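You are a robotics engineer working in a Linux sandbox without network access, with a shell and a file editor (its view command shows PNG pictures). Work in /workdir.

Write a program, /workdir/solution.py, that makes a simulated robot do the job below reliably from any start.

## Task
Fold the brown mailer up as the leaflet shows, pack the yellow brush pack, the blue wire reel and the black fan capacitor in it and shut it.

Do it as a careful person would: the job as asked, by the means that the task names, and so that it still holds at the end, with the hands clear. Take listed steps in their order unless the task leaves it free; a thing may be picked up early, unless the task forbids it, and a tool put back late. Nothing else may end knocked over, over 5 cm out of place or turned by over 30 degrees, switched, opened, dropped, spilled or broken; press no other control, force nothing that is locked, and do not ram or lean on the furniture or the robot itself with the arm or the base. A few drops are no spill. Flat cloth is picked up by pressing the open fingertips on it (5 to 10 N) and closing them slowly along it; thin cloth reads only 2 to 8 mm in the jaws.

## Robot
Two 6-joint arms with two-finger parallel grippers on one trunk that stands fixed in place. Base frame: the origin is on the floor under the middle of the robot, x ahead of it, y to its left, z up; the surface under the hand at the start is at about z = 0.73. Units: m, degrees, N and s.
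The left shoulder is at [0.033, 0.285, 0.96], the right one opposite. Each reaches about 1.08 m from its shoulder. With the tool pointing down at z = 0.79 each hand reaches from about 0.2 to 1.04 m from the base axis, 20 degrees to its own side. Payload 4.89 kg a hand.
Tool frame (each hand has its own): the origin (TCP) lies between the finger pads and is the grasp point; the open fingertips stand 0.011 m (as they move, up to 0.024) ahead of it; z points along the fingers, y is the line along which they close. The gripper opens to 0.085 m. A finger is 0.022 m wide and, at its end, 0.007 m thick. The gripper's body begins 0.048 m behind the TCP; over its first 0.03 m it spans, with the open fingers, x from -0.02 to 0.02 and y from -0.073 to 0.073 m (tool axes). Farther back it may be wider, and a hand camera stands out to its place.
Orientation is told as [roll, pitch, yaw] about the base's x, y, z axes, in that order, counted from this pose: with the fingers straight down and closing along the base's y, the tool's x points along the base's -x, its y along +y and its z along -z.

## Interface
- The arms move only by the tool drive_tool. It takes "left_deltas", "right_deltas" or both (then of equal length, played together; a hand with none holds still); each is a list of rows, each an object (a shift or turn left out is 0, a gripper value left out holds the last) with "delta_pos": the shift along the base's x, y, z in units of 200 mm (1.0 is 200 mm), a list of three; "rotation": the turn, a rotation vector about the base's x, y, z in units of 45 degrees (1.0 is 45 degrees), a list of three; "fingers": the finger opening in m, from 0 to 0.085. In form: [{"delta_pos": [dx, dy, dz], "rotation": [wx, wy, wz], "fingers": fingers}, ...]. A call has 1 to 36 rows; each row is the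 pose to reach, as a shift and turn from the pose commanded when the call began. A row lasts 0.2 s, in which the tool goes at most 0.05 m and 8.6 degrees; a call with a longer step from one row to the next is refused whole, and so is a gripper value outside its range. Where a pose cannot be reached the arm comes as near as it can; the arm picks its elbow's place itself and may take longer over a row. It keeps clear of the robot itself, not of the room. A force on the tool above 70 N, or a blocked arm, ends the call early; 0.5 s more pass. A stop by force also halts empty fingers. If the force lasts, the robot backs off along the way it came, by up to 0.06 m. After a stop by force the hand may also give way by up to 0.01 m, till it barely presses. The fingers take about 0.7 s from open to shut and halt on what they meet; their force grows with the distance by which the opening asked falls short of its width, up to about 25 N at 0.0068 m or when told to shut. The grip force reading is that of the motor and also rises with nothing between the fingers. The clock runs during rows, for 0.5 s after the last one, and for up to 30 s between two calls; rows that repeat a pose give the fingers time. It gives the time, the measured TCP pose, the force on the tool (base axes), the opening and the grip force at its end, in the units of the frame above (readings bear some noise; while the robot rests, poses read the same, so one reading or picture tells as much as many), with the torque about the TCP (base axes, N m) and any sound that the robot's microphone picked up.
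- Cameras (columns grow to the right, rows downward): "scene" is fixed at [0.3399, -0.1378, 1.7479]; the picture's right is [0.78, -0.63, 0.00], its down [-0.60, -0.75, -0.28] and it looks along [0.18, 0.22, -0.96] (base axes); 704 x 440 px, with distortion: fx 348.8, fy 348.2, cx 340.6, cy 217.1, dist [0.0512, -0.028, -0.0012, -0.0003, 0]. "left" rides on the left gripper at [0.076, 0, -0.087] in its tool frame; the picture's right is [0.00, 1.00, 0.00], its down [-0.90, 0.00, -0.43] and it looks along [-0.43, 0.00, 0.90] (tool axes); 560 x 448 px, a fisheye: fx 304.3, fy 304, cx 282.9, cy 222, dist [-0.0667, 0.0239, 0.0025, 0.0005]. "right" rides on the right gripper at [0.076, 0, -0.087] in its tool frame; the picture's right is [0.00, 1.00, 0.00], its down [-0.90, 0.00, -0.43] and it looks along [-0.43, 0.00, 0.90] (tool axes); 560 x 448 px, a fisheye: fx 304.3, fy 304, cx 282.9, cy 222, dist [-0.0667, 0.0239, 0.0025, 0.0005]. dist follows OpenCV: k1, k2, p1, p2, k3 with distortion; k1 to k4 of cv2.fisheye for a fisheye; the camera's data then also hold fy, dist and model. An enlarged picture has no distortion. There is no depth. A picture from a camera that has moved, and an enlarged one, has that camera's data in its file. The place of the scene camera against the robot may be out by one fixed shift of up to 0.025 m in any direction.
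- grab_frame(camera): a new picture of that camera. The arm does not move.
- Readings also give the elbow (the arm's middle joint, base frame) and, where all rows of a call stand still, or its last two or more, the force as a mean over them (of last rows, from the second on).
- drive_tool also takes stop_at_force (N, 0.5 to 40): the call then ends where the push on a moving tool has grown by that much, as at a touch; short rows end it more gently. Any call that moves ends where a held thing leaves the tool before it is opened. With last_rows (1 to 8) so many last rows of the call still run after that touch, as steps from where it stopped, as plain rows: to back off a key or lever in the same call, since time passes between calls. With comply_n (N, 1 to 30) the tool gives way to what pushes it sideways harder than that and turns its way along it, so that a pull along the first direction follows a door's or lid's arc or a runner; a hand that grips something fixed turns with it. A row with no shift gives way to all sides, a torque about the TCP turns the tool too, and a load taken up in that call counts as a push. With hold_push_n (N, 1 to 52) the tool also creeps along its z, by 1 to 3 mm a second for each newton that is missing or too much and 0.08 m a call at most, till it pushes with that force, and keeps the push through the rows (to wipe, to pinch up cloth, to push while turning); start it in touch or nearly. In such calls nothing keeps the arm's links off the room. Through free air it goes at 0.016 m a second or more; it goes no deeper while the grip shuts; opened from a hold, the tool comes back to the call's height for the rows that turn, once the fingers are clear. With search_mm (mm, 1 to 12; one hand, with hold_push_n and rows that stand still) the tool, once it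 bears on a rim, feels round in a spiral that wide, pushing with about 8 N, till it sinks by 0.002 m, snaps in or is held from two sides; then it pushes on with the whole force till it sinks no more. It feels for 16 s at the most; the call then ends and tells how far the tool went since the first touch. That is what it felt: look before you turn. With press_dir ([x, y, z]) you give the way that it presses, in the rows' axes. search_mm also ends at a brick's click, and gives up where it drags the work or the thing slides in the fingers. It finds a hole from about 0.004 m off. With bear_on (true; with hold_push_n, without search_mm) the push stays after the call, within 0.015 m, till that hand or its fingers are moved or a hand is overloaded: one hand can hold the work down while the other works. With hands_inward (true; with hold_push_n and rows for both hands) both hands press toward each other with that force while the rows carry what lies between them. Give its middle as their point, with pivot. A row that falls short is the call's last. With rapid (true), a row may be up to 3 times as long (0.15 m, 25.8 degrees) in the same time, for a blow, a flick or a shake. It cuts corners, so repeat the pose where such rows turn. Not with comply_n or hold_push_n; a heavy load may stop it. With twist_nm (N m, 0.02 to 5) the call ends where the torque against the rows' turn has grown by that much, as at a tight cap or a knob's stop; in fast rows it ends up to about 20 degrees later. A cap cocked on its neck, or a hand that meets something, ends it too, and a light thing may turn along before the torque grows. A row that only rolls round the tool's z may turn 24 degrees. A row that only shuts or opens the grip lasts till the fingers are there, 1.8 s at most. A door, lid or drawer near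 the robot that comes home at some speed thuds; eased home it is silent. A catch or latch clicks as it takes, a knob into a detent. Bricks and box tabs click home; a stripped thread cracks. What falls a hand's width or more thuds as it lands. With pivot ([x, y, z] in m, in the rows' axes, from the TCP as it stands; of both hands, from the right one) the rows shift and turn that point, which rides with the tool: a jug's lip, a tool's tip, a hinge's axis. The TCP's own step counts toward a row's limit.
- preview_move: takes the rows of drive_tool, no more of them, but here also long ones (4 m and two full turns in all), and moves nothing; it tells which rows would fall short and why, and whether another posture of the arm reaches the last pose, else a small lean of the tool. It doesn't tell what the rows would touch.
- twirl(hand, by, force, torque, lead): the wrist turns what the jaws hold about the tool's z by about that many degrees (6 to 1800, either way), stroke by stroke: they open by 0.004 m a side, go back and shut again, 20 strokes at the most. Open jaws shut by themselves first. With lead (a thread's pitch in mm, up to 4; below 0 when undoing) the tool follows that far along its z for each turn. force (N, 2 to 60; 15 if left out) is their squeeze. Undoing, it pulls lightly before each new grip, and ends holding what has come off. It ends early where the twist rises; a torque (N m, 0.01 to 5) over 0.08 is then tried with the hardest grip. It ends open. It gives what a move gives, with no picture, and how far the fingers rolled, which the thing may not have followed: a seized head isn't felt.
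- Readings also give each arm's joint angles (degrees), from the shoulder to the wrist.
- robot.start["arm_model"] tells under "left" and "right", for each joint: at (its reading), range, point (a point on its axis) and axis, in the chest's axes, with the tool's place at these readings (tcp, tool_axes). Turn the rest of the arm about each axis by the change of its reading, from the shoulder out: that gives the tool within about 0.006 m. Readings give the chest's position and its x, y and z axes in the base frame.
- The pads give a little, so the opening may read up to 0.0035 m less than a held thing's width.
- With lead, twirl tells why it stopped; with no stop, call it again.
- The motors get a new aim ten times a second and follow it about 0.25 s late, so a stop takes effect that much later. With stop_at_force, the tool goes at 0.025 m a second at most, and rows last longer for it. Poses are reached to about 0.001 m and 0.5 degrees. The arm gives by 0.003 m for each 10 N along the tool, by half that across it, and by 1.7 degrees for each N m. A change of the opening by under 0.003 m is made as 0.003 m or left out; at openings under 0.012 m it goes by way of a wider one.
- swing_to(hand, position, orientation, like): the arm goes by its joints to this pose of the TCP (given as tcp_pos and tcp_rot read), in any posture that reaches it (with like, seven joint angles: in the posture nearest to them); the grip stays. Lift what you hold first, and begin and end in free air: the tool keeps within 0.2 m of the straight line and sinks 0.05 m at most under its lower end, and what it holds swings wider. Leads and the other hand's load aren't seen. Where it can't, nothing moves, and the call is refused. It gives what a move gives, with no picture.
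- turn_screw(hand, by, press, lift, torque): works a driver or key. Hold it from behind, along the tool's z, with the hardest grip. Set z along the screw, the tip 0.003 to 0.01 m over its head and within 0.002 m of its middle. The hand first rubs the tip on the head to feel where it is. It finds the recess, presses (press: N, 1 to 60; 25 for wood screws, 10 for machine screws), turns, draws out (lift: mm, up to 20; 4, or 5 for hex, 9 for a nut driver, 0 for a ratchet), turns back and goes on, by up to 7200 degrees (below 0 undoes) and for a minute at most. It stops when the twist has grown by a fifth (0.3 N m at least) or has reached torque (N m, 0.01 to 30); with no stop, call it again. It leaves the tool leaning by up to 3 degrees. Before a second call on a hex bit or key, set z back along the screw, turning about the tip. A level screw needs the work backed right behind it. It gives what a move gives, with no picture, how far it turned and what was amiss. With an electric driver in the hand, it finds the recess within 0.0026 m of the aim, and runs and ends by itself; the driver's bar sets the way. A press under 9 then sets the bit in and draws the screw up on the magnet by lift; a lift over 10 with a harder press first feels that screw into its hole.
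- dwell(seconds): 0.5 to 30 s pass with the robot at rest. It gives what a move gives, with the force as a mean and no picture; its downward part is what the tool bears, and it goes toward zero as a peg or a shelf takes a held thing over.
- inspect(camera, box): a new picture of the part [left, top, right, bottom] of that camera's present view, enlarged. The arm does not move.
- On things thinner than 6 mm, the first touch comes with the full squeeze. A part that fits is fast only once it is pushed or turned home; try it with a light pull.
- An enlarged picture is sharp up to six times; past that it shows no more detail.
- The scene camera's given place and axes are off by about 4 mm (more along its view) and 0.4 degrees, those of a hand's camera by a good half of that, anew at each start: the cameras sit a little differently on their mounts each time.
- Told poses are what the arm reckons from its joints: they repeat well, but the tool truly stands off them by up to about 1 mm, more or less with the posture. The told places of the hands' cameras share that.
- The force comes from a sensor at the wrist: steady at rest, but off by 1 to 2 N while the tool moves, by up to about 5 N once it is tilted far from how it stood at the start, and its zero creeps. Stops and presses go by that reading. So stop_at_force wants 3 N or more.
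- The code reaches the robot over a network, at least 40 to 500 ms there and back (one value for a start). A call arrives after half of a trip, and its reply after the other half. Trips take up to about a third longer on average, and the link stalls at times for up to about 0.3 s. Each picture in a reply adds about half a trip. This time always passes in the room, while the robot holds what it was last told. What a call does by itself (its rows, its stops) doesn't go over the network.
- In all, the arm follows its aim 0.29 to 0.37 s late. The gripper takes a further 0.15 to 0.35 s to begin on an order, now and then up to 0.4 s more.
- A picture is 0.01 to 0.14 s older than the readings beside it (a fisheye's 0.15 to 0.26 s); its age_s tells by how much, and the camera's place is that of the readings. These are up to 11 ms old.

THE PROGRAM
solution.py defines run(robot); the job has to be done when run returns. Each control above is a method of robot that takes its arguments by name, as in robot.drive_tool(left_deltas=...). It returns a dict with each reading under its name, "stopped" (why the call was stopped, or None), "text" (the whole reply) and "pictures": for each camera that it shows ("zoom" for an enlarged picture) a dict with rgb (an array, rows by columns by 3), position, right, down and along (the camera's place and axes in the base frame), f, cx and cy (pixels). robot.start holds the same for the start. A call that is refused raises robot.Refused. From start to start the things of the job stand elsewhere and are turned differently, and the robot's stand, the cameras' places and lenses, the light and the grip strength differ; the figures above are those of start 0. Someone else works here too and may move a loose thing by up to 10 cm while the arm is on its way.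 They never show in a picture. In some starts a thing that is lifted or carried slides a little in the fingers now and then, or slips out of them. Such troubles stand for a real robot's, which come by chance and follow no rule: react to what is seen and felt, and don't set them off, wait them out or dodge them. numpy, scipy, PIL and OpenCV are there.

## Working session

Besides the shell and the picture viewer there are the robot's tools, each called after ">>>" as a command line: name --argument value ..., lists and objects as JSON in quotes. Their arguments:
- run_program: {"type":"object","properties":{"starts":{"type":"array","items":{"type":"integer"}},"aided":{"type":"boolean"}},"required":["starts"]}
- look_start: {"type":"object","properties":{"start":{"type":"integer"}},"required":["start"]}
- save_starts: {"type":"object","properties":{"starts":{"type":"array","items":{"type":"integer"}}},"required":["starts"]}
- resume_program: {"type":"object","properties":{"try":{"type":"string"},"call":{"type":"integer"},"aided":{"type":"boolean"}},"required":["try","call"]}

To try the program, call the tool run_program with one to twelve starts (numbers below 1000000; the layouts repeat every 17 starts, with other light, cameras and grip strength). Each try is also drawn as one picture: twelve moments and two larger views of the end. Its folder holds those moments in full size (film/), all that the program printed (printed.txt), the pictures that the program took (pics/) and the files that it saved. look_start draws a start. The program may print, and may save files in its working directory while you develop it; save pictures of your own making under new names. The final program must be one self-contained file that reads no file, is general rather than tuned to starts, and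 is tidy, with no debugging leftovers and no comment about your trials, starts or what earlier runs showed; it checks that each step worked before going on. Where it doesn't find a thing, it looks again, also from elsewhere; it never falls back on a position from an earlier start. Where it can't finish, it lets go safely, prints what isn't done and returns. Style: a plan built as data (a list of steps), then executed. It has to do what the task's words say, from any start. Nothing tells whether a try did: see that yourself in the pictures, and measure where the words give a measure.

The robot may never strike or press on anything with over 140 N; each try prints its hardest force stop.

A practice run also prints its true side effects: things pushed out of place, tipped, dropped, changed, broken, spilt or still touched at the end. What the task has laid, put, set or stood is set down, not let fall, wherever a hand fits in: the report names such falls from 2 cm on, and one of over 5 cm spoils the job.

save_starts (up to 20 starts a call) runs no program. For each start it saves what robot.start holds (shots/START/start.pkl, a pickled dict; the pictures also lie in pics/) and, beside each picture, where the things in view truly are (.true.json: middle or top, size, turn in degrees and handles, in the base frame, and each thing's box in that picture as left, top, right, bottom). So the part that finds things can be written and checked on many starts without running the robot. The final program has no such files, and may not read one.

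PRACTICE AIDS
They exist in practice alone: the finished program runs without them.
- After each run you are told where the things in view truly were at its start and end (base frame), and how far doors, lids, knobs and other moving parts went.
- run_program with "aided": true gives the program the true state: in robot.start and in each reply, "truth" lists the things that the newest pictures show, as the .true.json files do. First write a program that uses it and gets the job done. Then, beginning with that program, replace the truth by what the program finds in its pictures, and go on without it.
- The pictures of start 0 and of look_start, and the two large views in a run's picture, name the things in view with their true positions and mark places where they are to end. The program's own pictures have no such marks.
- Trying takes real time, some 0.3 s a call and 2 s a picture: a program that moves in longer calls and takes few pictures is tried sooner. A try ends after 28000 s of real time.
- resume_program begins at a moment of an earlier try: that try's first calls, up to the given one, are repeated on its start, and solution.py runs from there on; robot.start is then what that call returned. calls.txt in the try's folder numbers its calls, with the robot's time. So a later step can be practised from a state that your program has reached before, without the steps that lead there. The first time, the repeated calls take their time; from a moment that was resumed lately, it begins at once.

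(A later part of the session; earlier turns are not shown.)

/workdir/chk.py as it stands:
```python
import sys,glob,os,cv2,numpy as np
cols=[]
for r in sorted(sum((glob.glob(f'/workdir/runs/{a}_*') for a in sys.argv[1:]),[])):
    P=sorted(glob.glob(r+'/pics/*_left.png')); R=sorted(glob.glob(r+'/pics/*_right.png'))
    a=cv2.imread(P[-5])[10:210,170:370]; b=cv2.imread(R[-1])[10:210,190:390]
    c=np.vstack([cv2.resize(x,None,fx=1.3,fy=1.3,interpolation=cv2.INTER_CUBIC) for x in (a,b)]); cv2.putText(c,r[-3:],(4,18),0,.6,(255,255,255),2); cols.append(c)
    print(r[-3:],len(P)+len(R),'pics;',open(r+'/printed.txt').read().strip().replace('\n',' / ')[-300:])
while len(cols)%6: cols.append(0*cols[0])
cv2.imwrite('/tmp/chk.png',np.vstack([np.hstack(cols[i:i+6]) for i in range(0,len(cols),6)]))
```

>>> run_program --starts '[228,229,230,231,232,233]'

```text
start 228: the program ran to its end; ended at 738 s after 314 calls; force stops 0; side effects: none; picture: runs/049_start228/film.png
truly, at the start (base frame, m): brown mailer middle [0.696, -0.085, 0.731], turned -98.0 degrees; yellow brush pack middle [0.592, -0.429, 0.738], turned 155.0 degrees; brown mailer inside top [0.7, -0.086, 0.733], turned -98.0 degrees; blue wire reel middle [0.739, -0.439, 0.738], turned 167.0 degrees; black fan capacitor middle [0.641, 0.248, 0.738], turned -19.0 degrees; brown mailer left front ear middle [0.616, 0.056, 0.731], turned to -0.0 degrees (shut 90.0, open 0.0); brown mailer left wall top middle [0.721, 0.093, 0.731], turned to 0.0 degrees (shut 90.0, open 0.0); brown mailer left inner wall middle [0.726, 0.132, 0.731], turned to 0.0 degrees (shut 90.0, open 0.0); brown mailer left outer wall middle [0.715, 0.053, 0.731], turned to 0.0 degrees (shut 90.0, open 0.0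); brown mailer right inner wall middle [0.666, -0.302, 0.731], turned to 0.0 degrees (shut 90.0, open 0.0); brown mailer front wall middle [0.597, -0.072, 0.731], turned to 0.0 degrees (shut 90.0, open 0.0); brown mailer right wall top middle [0.672, -0.264, 0.731], turned to 0.0 degrees (shut 90.0, open 0.0); brown mailer right front ear middle [0.58, -0.199, 0.731], turned to -0.0 degrees (shut 90.0, open 0.0); brown mailer right outer wall middle [0.677, -0.224, 0.731], turned to 0.0 degrees (shut 90.0, open 0.0); brown mailer left back ear middle [0.812, 0.029, 0.731], turned to 0.0 degrees (shut 90.0, open 0.0); brown mailer right back ear middle [0.777, -0.227, 0.731], turned to 0.0 degrees (shut 90.0, open 0.0)
truly, at the end (base frame, m): brown mailer left wall top middle [0.57, 0.111, 0.804], turned to 92.0 degrees (shut 90.0, open 0.0); brown mailer right wall top middle [0.571, -0.089, 0.804], turned to 91.0 degrees (shut 90.0, open 0.0); brown mailer lid middle [0.571, 0.011, 0.802], turned to 91.1 degrees (shut 90.0, open 0.0); brown mailer left lid wing middle [0.571, 0.1, 0.775], turned to 96.8 degrees (shut 90.0, open 0.0); brown mailer right lid wing middle [0.571, -0.079, 0.775], turned to 95.2 degrees (shut 90.0, open 0.0); brown mailer left outer wall middle [0.57, 0.114, 0.768], turned to 89.6 degrees (shut 90.0, open 0.0); brown mailer left inner wall middle [0.57, 0.107, 0.768], turned to 87.5 degrees (shut 90.0, open 0.0); brown mailer right outer wall middle [0.571, -0.093, 0.768], turned to 89.6 degrees (shut 90.0, open 0.0); brown mailer right inner wall middle [0.571, -0.086, 0.768], turned to 88.4 degrees (shut 90.0, open 0.0); brown mailer front wall middle [0.506, 0.011, 0.768], turned to 89.3 degrees (shut 90.0, open 0.0); brown mailer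 back wall middle [0.634, 0.011, 0.768], turned to 91.0 degrees (shut 90.0, open 0.0)
truly, parts that move: brown mailer left front ear turns from 90 (shut) to 0 (open) degrees: -0 at the start, -27.9 to 153.7 on the way, 89.6 at the end; brown mailer left wall top turns from 90 (shut) to 0 (open) degrees: 0 at the start, -0.4 to 99.7 on the way, 92 at the end; brown mailer left inner wall turns from 90 (shut) to 0 (open) degrees: 0 at the start, 0 to 108.6 on the way, 87.5 at the end; brown mailer left outer wall turns from 90 (shut) to 0 (open) degrees: 0 at the start, -0.2 to 90.4 on the way, 89.6 at the end; brown mailer right inner wall turns from 90 (shut) to 0 (open) degrees: 0 at the start, 0 to 109.4 on the way, 88.4 at the end; brown mailer front wall turns from 90 (shut) to 0 (open) degrees: 0 at the start, -5.2 to 147.1 on the way, 89.3 at the end; brown mailer right wall top turns from 90 (shut) to 0 (open) degrees: 0 at the start, 0 to 99.4 on the way, 91 at the end; brown mailer right front ear turns from 90 (shut) to 0 (open) degrees: -0 at the start, -27.9 to 153.8 on the way, 89.6 at the end
Done.

start 229: the program ran to its end; ended at 769 s after 331 calls; force stops 0; side effects: none; picture: runs/049_start229/film.png
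truly, at the start (base frame, m): brown mailer middle [0.588, 0.027, 0.731], turned -49.0 degrees; yellow brush pack middle [0.529, -0.339, 0.738], turned 105.0 degrees; brown mailer inside top [0.591, 0.03, 0.733], turned -49.0 degrees; blue wire reel middle [0.651, -0.346, 0.738], turned -121.0 degrees; black fan capacitor middle [0.563, 0.289, 0.738], turned 34.0 degrees; brown mailer back wall middle [0.664, 0.094, 0.731], turned to -0.0 degrees (shut 90.0, open 0.0); brown mailer left back ear middle [0.578, 0.19, 0.731], turned to 0.0 degrees (shut 90.0, open 0.0); brown mailer lid middle [0.738, 0.159, 0.731], turned to 0.0 degrees (shut 90.0, open 0.0); brown mailer left lid wing middle [0.66, 0.249, 0.731], turned to 0.0 degrees (shut 90.0, open 0.0); brown mailer right inner wall middle [0.733, -0.137, 0.731], turned to 0.0 degrees (shut 90.0, open 0.0); brown mailer left outer wall middle [0.496, 0.133, 0.731], turned to 0.0 degrees (shut 90.0, open 0.0); brown mailer right front ear middle [0.599, -0.135, 0.731], turned to -0.0 degrees (shut 90.0, open 0.0); brown mailer right wall top middle [0.707, -0.108, 0.731], turned to 0.0 degrees (shut 90.0, open 0.0); brown mailer left wall top middle [0.47, 0.163, 0.731], turned to 0.0 degrees (shut 90.0, open 0.0); brown mailer tuck flap middle [0.81, 0.222, 0.731], turned to -0.0 degrees (shut 90.0, open 0.0); brown mailer right back ear middle [0.748, -0.004, 0.731], turned to 0.0 degrees (shut 90.0, open 0.0)
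truly, at the end (base frame, m): brown mailer left wall top middle [0.52, 0.091, 0.804], turned to 93.9 degrees (shut 90.0, open 0.0); brown mailer right wall top middle [0.522, -0.109, 0.804], turned to 91.6 degrees (shut 90.0, open 0.0); brown mailer lid middle [0.521, -0.009, 0.804], turned to 89.3 degrees (shut 90.0, open 0.0); brown mailer left lid wing middle [0.52, 0.08, 0.777], turned to 96.1 degrees (shut 90.0, open 0.0); brown mailer right lid wing middle [0.521, -0.099, 0.777], turned to 94.3 degrees (shut 90.0, open 0.0); brown mailer left outer wall middle [0.519, 0.095, 0.768], turned to 89.6 degrees (shut 90.0, open 0.0); brown mailer right outer wall middle [0.522, -0.113, 0.768], turned to 89.6 degrees (shut 90.0, open 0.0); brown mailer left inner wall middle [0.52, 0.087, 0.768], turned to 85.6 degrees (shut 90.0, open 0.0); brown mailer right inner wall middle [0.521, -0.105, 0.768], turned to 87.9 degrees (shut 90.0, open 0.0); brown mailer tuck flap middle [0.459, -0.01, 0.771], turned to 90.3 degrees (shut 90.0, open 0.0); brown mailer front wall middle [0.456, -0.01, 0.768], turned to 89.3 degrees (shut 90.0, open 0.0); brown mailer back wall middle [0.584, -0.008, 0.768], turned to 91.0 degrees (shut 90.0, open 0.0)
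truly, parts that move: brown mailer back wall turns from 90 (shut) to 0 (open) degrees: -0 at the start, -1 to 91 on the way, 91 at the end; brown mailer left back ear turns from 90 (shut) to 0 (open) degrees: 0 at the start, -3.8 to 156.1 on the way, 89.6 at the end; brown mailer lid turns from 90 (shut) to 0 (open) degrees: 0 at the start, -8.3 to 89.3 on the way, 89.3 at the end; brown mailer left lid wing turns from 90 (shut) to 0 (open) degrees: 0 at the start, 0 to 163.5 on the way, 96.1 at the end; brown mailer right inner wall turns from 90 (shut) to 0 (open) degrees: 0 at the start, 0 to 109.6 on the way, 87.9 at the end; brown mailer left outer wall turns from 90 (shut) to 0 (open) degrees: 0 at the start, -0.1 to 90.4 on the way, 89.6 at the end; brown mailer right front ear turns from 90 (shut) to 0 (open) degrees: -0 at the start, -27.9 to 153.8 on the way, 89.6 at the end; brown mailer right wall top turns from 90 (shut) to 0 (open) degrees: 0 at the start, 0 to 99.3 on the way, 91.6 at the end
pack the yellow brush pack: a move did not reach its end (stopped in row 6 (right hand): the held thing left the tool; the commanded pose is now the measured one)
pack the yellow brush pack: the yellow brush pack is not in the box
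Done.

start 230: the program ran to its end; ended at 686 s after 313 calls; force stops 0; side effects: none; picture: runs/049_start230/film.png
truly, at the start (base frame, m): brown mailer middle [0.672, 0.056, 0.731], turned -121.0 degrees; yellow brush pack middle [0.614, -0.311, 0.738], turned 55.0 degrees; brown mailer inside top [0.676, 0.054, 0.733], turned -121.0 degrees; blue wire reel middle [0.79, -0.274, 0.738], turned 4.0 degrees; black fan capacitor middle [0.682, 0.325, 0.738], turned 142.0 degrees; brown mailer left front ear middle [0.654, 0.218, 0.731], turned to -0.0 degrees (shut 90.0, open 0.0); brown mailer right inner wall middle [0.559, -0.131, 0.731], turned to 0.0 degrees (shut 90.0, open 0.0); brown mailer front wall middle [0.586, 0.108, 0.731], turned to 0.0 degrees (shut 90.0, open 0.0); brown mailer right wall top middle [0.579, -0.098, 0.731], turned to 0.0 degrees (shut 90.0, open 0.0); brown mailer left outer wall middle [0.744, 0.176, 0.731], turned to 0.0 degrees (shut 90.0, open 0.0); brown mailer left wall top middle [0.765, 0.21, 0.731], turned to 0.0 degrees (shut 90.0, open 0.0); brown mailer right back ear middle [0.691, -0.105, 0.731], turned to 0.0 degrees (shut 90.0, open 0.0); brown mailer left inner wall middle [0.785, 0.244, 0.731], turned to 0.0 degrees (shut 90.0, open 0.0); brown mailer right outer wall middle [0.6, -0.064, 0.731], turned to 0.0 degrees (shut 90.0, open 0.0); brown mailer right lid wing middle [0.782, -0.149, 0.731], turned to 0.0 degrees (shut 90.0, open 0.0); brown mailer right front ear middle [0.521, -0.003, 0.731], turned to -0.0 degrees (shut 90.0, open 0.0)
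truly, at the end (base frame, m): brown mailer right wall top middle [0.607, -0.099, 0.804], turned to 94.8 degrees (shut 90.0, open 0.0); brown mailer left wall top middle [0.61, 0.101, 0.804], turned to 92.1 degrees (shut 90.0, open 0.0); brown mailer lid middle [0.609, 0.001, 0.803], turned to 90.5 degrees (shut 90.0, open 0.0); brown mailer right lid wing middle [0.608, -0.088, 0.775], turned to 95.5 degrees (shut 90.0, open 0.0); brown mailer left lid wing middle [0.611, 0.091, 0.775], turned to 94.3 degrees (shut 90.0, open 0.0); brown mailer right outer wall middle [0.607, -0.102, 0.768], turned to 89.7 degrees (shut 90.0, open 0.0); brown mailer left outer wall middle [0.611, 0.105, 0.768], turned to 89.6 degrees (shut 90.0, open 0.0); brown mailer right inner wall middle [0.607, -0.095, 0.768], turned to 84.7 degrees (shut 90.0, open 0.0); brown mailer left inner wall middle [0.61, 0.098, 0.768], turned to 87.4 degrees (shut 90.0, open 0.0); brown mailer front wall middle [0.544, 0.002, 0.768], turned to 89.3 degrees (shut 90.0, open 0.0); brown mailer tuck flap middle [0.547, 0.002, 0.768], turned to 89.2 degrees (shut 90.0, open 0.0); brown mailer back wall middle [0.672, 0.0, 0.768], turned to 91.0 degrees (shut 90.0, open 0.0)
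truly, parts that move: brown mailer left front ear turns from 90 (shut) to 0 (open) degrees: -0 at the start, -27.3 to 155.8 on the way, 89.6 at the end; brown mailer right inner wall turns from 90 (shut) to 0 (open) degrees: 0 at the start, -0.1 to 108.7 on the way, 84.7 at the end; brown mailer front wall turns from 90 (shut) to 0 (open) degrees: 0 at the start, -5 to 146.4 on the way, 89.3 at the end; brown mailer right wall top turns from 90 (shut) to 0 (open) degrees: 0 at the start, 0 to 99.7 on the way, 94.8 at the end; brown mailer left outer wall turns from 90 (shut) to 0 (open) degrees: 0 at the start, -0.1 to 90.4 on the way, 89.6 at the end; brown mailer left wall top turns from 90 (shut) to 0 (open) degrees: 0 at the start, -0.7 to 99.4 on the way, 92.1 at the end; brown mailer right back ear turns from 90 (shut) to 0 (open) degrees: 0 at the start, -1.1 to 154.1 on the way, 89.6 at the end; brown mailer left inner wall turns from 90 (shut) to 0 (open) degrees: 0 at the start, 0 to 108.7 on the way, 87.4 at the end
Done.

start 231: the program ran to its end; ended at 711 s after 319 calls; force stops 0; side effects: none; picture: runs/049_start231/film.png
truly, at the start (base frame, m): brown mailer middle [0.639, 0.03, 0.731], turned -58.0 degrees; yellow brush pack middle [0.553, -0.37, 0.738], turned 121.0 degrees; brown mailer inside top [0.642, 0.032, 0.733], turned -58.0 degrees; blue wire reel middle [0.682, -0.35, 0.738], turned -57.0 degrees; black fan capacitor middle [0.613, 0.301, 0.738], turned -101.0 degrees; brown mailer left back ear middle [0.655, 0.192, 0.731], turned to 0.0 degrees (shut 90.0, open 0.0); brown mailer left lid wing middle [0.745, 0.237, 0.731], turned to 0.0 degrees (shut 90.0, open 0.0); brown mailer left outer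 wall middle [0.565, 0.148, 0.731], turned to 0.0 degrees (shut 90.0, open 0.0); brown mailer back wall middle [0.724, 0.083, 0.731], turned to -0.0 degrees (shut 90.0, open 0.0); brown mailer left wall top middle [0.544, 0.182, 0.731], turned to 0.0 degrees (shut 90.0, open 0.0); brown mailer left inner wall middle [0.523, 0.215, 0.731], turned to 0.0 degrees (shut 90.0, open 0.0); brown mailer lid middle [0.808, 0.136, 0.731], turned to -0.0 degrees (shut 90.0, open 0.0); brown mailer right front ear middle [0.623, -0.132, 0.731], turned to -0.0 degrees (shut 90.0, open 0.0); brown mailer tuck flap middle [0.889, 0.186, 0.731], turned to -0.0 degrees (shut 90.0, open 0.0); brown mailer left front ear middle [0.487, 0.086, 0.731], turned to -0.0 degrees (shut 90.0, open 0.0); brown mailer front wall middle [0.554, -0.023, 0.731], turned to 0.0 degrees (shut 90.0, open 0.0)
truly, at the end (base frame, m): brown mailer middle [0.574, 0.004, 0.732], turned -91.0 degrees; brown mailer right wall top middle [0.572, -0.096, 0.804], turned to 94.8 degrees (shut 90.0, open 0.0); brown mailer left wall top middle [0.575, 0.105, 0.804], turned to 91.6 degrees (shut 90.0, open 0.0); brown mailer lid middle [0.574, 0.004, 0.803], turned to 90.2 degrees (shut 90.0, open 0.0); brown mailer right lid wing middle [0.573, -0.085, 0.776], turned to 95.9 degrees (shut 90.0, open 0.0); brown mailer left lid wing middle [0.575, 0.094, 0.776], turned to 94.8 degrees (shut 90.0, open 0.0); brown mailer right outer wall middle [0.572, -0.099, 0.768], turned to 89.7 degrees (shut 90.0, open 0.0); brown mailer right inner wall middle [0.572, -0.092, 0.768], turned to 84.6 degrees (shut 90.0, open 0.0); brown mailer left outer wall middle [0.575, 0.108, 0.768], turned to 89.6 degrees (shut 90.0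, open 0.0); brown mailer left inner wall middle [0.575, 0.101, 0.768], turned to 87.8 degrees (shut 90.0, open 0.0); brown mailer tuck flap middle [0.512, 0.005, 0.769], turned to 89.5 degrees (shut 90.0, open 0.0); brown mailer front wall middle [0.509, 0.005, 0.768], turned to 89.3 degrees (shut 90.0, open 0.0)
truly, parts that move: brown mailer left back ear turns from 90 (shut) to 0 (open) degrees: 0 at the start, -3.9 to 154.2 on the way, 89.6 at the end; brown mailer left lid wing turns from 90 (shut) to 0 (open) degrees: 0 at the start, 0 to 161.7 on the way, 94.8 at the end; brown mailer left outer wall turns from 90 (shut) to 0 (open) degrees: 0 at the start, -0.1 to 90.4 on the way, 89.6 at the end; brown mailer back wall turns from 90 (shut) to 0 (open) degrees: -0 at the start, -1.2 to 91 on the way, 91 at the end; brown mailer left wall top turns from 90 (shut) to 0 (open) degrees: 0 at the start, -0.5 to 99.8 on the way, 91.6 at the end; brown mailer left inner wall turns from 90 (shut) to 0 (open) degrees: 0 at the start, -0.1 to 109.2 on the way, 87.8 at the end; brown mailer lid turns from 90 (shut) to 0 (open) degrees: -0 at the start, -7.7 to 90.2 on the way, 90.2 at the end; brown mailer right front ear turns from 90 (shut) to 0 (open) degrees: -0 at the start, -25.1 to 155.6 on the way, 89.6 at the end
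pack the blue wire reel: the blue wire reel is not in the fingers
pack the blue wire reel: the blue wire reel is not in the box
Done.

start 232: the program ran to its end; ended at 700 s after 310 calls; force stops 0; side effects: none; picture: runs/049_start232/film.png
truly, at the start (base frame, m): brown mailer middle [0.701, -0.07, 0.731], turned -100.0 degrees; yellow brush pack middle [0.733, -0.365, 0.738], turned -115.0 degrees; brown mailer inside top [0.705, -0.071, 0.733], turned -100.0 degrees; blue wire reel middle [0.822, -0.32, 0.738], turned 150.0 degrees; black fan capacitor middle [0.707, 0.337, 0.738], turned 116.0 degrees; brown mailer left front ear middle [0.625, 0.073, 0.731], turned to -0.0 degrees (shut 90.0, open 0.0); brown mailer right inner wall middle [0.664, -0.286, 0.731], turned to 0.0 degrees (shut 90.0, open 0.0); brown mailer right wall top middle [0.67, -0.248, 0.731], turned to 0.0 degrees (shut 90.0, open 0.0); brown mailer left wall top middle [0.732, 0.107, 0.731], turned to 0.0 degrees (shut 90.0, open 0.0); brown mailer left inner wall middle [0.739, 0.145, 0.731], turned to 0.0 degrees (shut 90.0, open 0.0); brown mailer left outer wall middle [0.725, 0.067, 0.731], turned to 0.0 degrees (shut 90.0, open 0.0); brown mailer right front ear middle [0.581, -0.18, 0.731], turned to -0.0 degrees (shut 90.0, open 0.0); brown mailer right outer wall middle [0.677, -0.208, 0.731], turned to 0.0 degrees (shut 90.0, open 0.0); brown mailer front wall middle [0.602, -0.053, 0.731], turned to 0.0 degrees (shut 90.0, open 0.0); brown mailer left back ear middle [0.821, 0.04, 0.731], turned to 0.0 degrees (shut 90.0, open 0.0); brown mailer right back ear middle [0.777, -0.214, 0.731], turned to 0.0 degrees (shut 90.0, open 0.0)
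truly, at the end (base frame, m): brown mailer middle [0.626, 0.002, 0.731], turned -90.0 degrees; brown mailer right wall top middle [0.625, -0.098, 0.804], turned to 93.3 degrees (shut 90.0, open 0.0); brown mailer left wall top middle [0.626, 0.103, 0.804], turned to 92.6 degrees (shut 90.0, open 0.0); brown mailer lid middle [0.626, 0.002, 0.804], turned to 89.8 degrees (shut 90.0, open 0.0); brown mailer right lid wing middle [0.625, -0.087, 0.776], turned to 96.1 degrees (shut 90.0, open 0.0); brown mailer left lid wing middle [0.626, 0.092, 0.776], turned to 94.6 degrees (shut 90.0, open 0.0); brown mailer right outer wall middle [0.625, -0.101, 0.768], turned to 89.6 degrees (shut 90.0, open 0.0); brown mailer right inner wall middle [0.625, -0.094, 0.768], turned to 86.1 degrees (shut 90.0, open 0.0); brown mailer left outer wall middle [0.626, 0.106, 0.768], turned to 89.6 degrees (shut 90.0, open 0.0); brown mailer left inner wall middle [0.626, 0.099, 0.768], turned to 86.8 degrees (shut 90.0, open 0.0); brown mailer tuck flap middle [0.564, 0.003, 0.77], turned to 89.8 degrees (shut 90.0, open 0.0); brown mailer front wall middle [0.561, 0.003, 0.768], turned to 89.3 degrees (shut 90.0, open 0.0)
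truly, parts that move: brown mailer left front ear turns from 90 (shut) to 0 (open) degrees: -0 at the start, -26 to 155.9 on the way, 89.6 at the end; brown mailer right inner wall turns from 90 (shut) to 0 (open) degrees: 0 at the start, 0 to 108.6 on the way, 86.1 at the end; brown mailer right wall top turns from 90 (shut) to 0 (open) degrees: 0 at the start, 0 to 99.5 on the way, 93.3 at the end; brown mailer left wall top turns from 90 (shut) to 0 (open) degrees: 0 at the start, -0.5 to 99.7 on the way, 92.6 at the end; brown mailer left inner wall turns from 90 (shut) to 0 (open) degrees: 0 at the start, 0 to 107.7 on the way, 86.8 at the end; brown mailer left outer wall turns from 90 (shut) to 0 (open) degrees: 0 at the start, -0.1 to 90.4 on the way, 89.6 at the end; brown mailer right front ear turns from 90 (shut) to 0 (open) degrees: -0 at the start, -26 to 155.3 on the way, 89.6 at the end; brown mailer right outer wall turns from 90 (shut) to 0 (open) degrees: 0 at the start, -0.2 to 90.4 on the way, 89.6 at the end
pack the blue wire reel: a move did not reach its end (stopped in row 19 (right hand): the held thing left the tool; the commanded pose is now the measured one)
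pack the blue wire reel: the blue wire reel is not in the box
Done.

start 233: the program ran to its end; ended at 784 s after 310 calls; force stops 0; side effects: none; picture: runs/049_start233/film.png
truly, at the start (base frame, m): brown mailer middle [0.596, -0.042, 0.731], turned -74.0 degrees; yellow brush pack middle [0.544, -0.396, 0.738], turned 166.0 degrees; brown mailer inside top [0.6, -0.041, 0.733], turned -74.0 degrees; blue wire reel middle [0.695, -0.379, 0.738], turned 114.0 degrees; black fan capacitor middle [0.575, 0.333, 0.738], turned 114.0 degrees; brown mailer left back ear middle [0.655, 0.109, 0.731], turned to 0.0 degrees (shut 90.0, open 0.0); brown mailer right inner wall middle [0.657, -0.252, 0.731], turned to 0.0 degrees (shut 90.0, open 0.0); brown mailer left inner wall middle [0.535, 0.169, 0.731], turned to 0.0 degrees (shut 90.0, open 0.0); brown mailer left lid wing middle [0.755, 0.128, 0.731], turned to 0.0 degrees (shut 90.0, open 0.0); brown mailer left wall top middle [0.546, 0.131, 0.731], turned to 0.0 degrees (shut 90.0, open 0.0); brown mailer left outer wall middle [0.557, 0.093, 0.731], turned to 0.0 degrees (shut 90.0, open 0.0); brown mailer right wall top middle [0.646, -0.215, 0.731], turned to 0.0 degrees (shut 90.0, open 0.0); brown mailer right front ear middle [0.536, -0.193, 0.731], turned to -0.0 degrees (shut 90.0, open 0.0); brown mailer right outer wall middle [0.635, -0.176, 0.731], turned to 0.0 degrees (shut 90.0, open 0.0); brown mailer back wall middle [0.693, -0.014, 0.731], turned to -0.0 degrees (shut 90.0, open 0.0); brown mailer lid middle [0.787, 0.013, 0.731], turned to -0.0 degrees (shut 90.0, open 0.0)
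truly, at the end (base frame, m): brown mailer right wall top middle [0.519, -0.096, 0.804], turned to 94.5 degrees (shut 90.0, open 0.0); brown mailer left wall top middle [0.521, 0.105, 0.804], turned to 91.8 degrees (shut 90.0, open 0.0); brown mailer lid middle [0.52, 0.005, 0.803], turned to 90.7 degrees (shut 90.0, open 0.0); brown mailer right lid wing middle [0.52, -0.084, 0.775], turned to 96.0 degrees (shut 90.0, open 0.0); brown mailer left lid wing middle [0.521, 0.094, 0.775], turned to 95.9 degrees (shut 90.0, open 0.0); brown mailer right outer wall middle [0.519, -0.099, 0.768], turned to 89.7 degrees (shut 90.0, open 0.0); brown mailer left outer wall middle [0.521, 0.108, 0.768], turned to 89.6 degrees (shut 90.0, open 0.0); brown mailer right inner wall middle [0.519, -0.092, 0.768], turned to 84.9 degrees (shut 90.0, open 0.0); brown mailer left inner wall middle [0.521, 0.101, 0.768], turned to 87.6 degrees (shut 90.0, open 0.0); brown mailer front wall middle [0.456, 0.005, 0.768], turned to 89.3 degrees (shut 90.0, open 0.0); brown mailer tuck flap middle [0.459, 0.005, 0.768], turned to 89.0 degrees (shut 90.0, open 0.0); brown mailer back wall middle [0.583, 0.004, 0.768], turned to 91.0 degrees (shut 90.0, open 0.0)
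truly, parts that move: brown mailer left back ear turns from 90 (shut) to 0 (open) degrees: 0 at the start, -3.6 to 153.6 on the way, 89.6 at the end; brown mailer right inner wall turns from 90 (shut) to 0 (open) degrees: 0 at the start, 0 to 108.9 on the way, 84.9 at the end; brown mailer left inner wall turns from 90 (shut) to 0 (open) degrees: 0 at the start, -0.1 to 108.4 on the way, 87.6 at the end; brown mailer left lid wing turns from 90 (shut) to 0 (open) degrees: 0 at the start, 0 to 163.1 on the way, 95.9 at the end; brown mailer left wall top turns from 90 (shut) to 0 (open) degrees: 0 at the start, -0.4 to 99.6 on the way, 91.8 at the end; brown mailer left outer wall turns from 90 (shut) to 0 (open) degrees: 0 at the start, -0.1 to 90.4 on the way, 89.6 at the end; brown mailer right wall top turns from 90 (shut) to 0 (open) degrees: 0 at the start, 0 to 99.7 on the way, 94.5 at the end; brown mailer right front ear turns from 90 (shut) to 0 (open) degrees: -0 at the start, -27.9 to 155.1 on the way, 89.6 at the end
Done.
```

```bash
cd /workdir; python3 chk.py 049
```

```text
228 59 pics; Done.
229 62 pics; pack the yellow brush pack: a move did not reach its end (stopped in row 6 (right hand): the held thing left the tool; the commanded pose is now the measured one) / pack the yellow brush pack: the yellow brush pack is not in the box / Done.
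230 57 pics; Done.
231 60 pics; pack the blue wire reel: the blue wire reel is not in the fingers / pack the blue wire reel: the blue wire reel is not in the box / Done.
232 58 pics; pack the blue wire reel: a move did not reach its end (stopped in row 19 (right hand): the held thing left the tool; the commanded pose is now the measured one) / pack the blue wire reel: the blue wire reel is not in the box / Done.
233 57 pics; Done.
```

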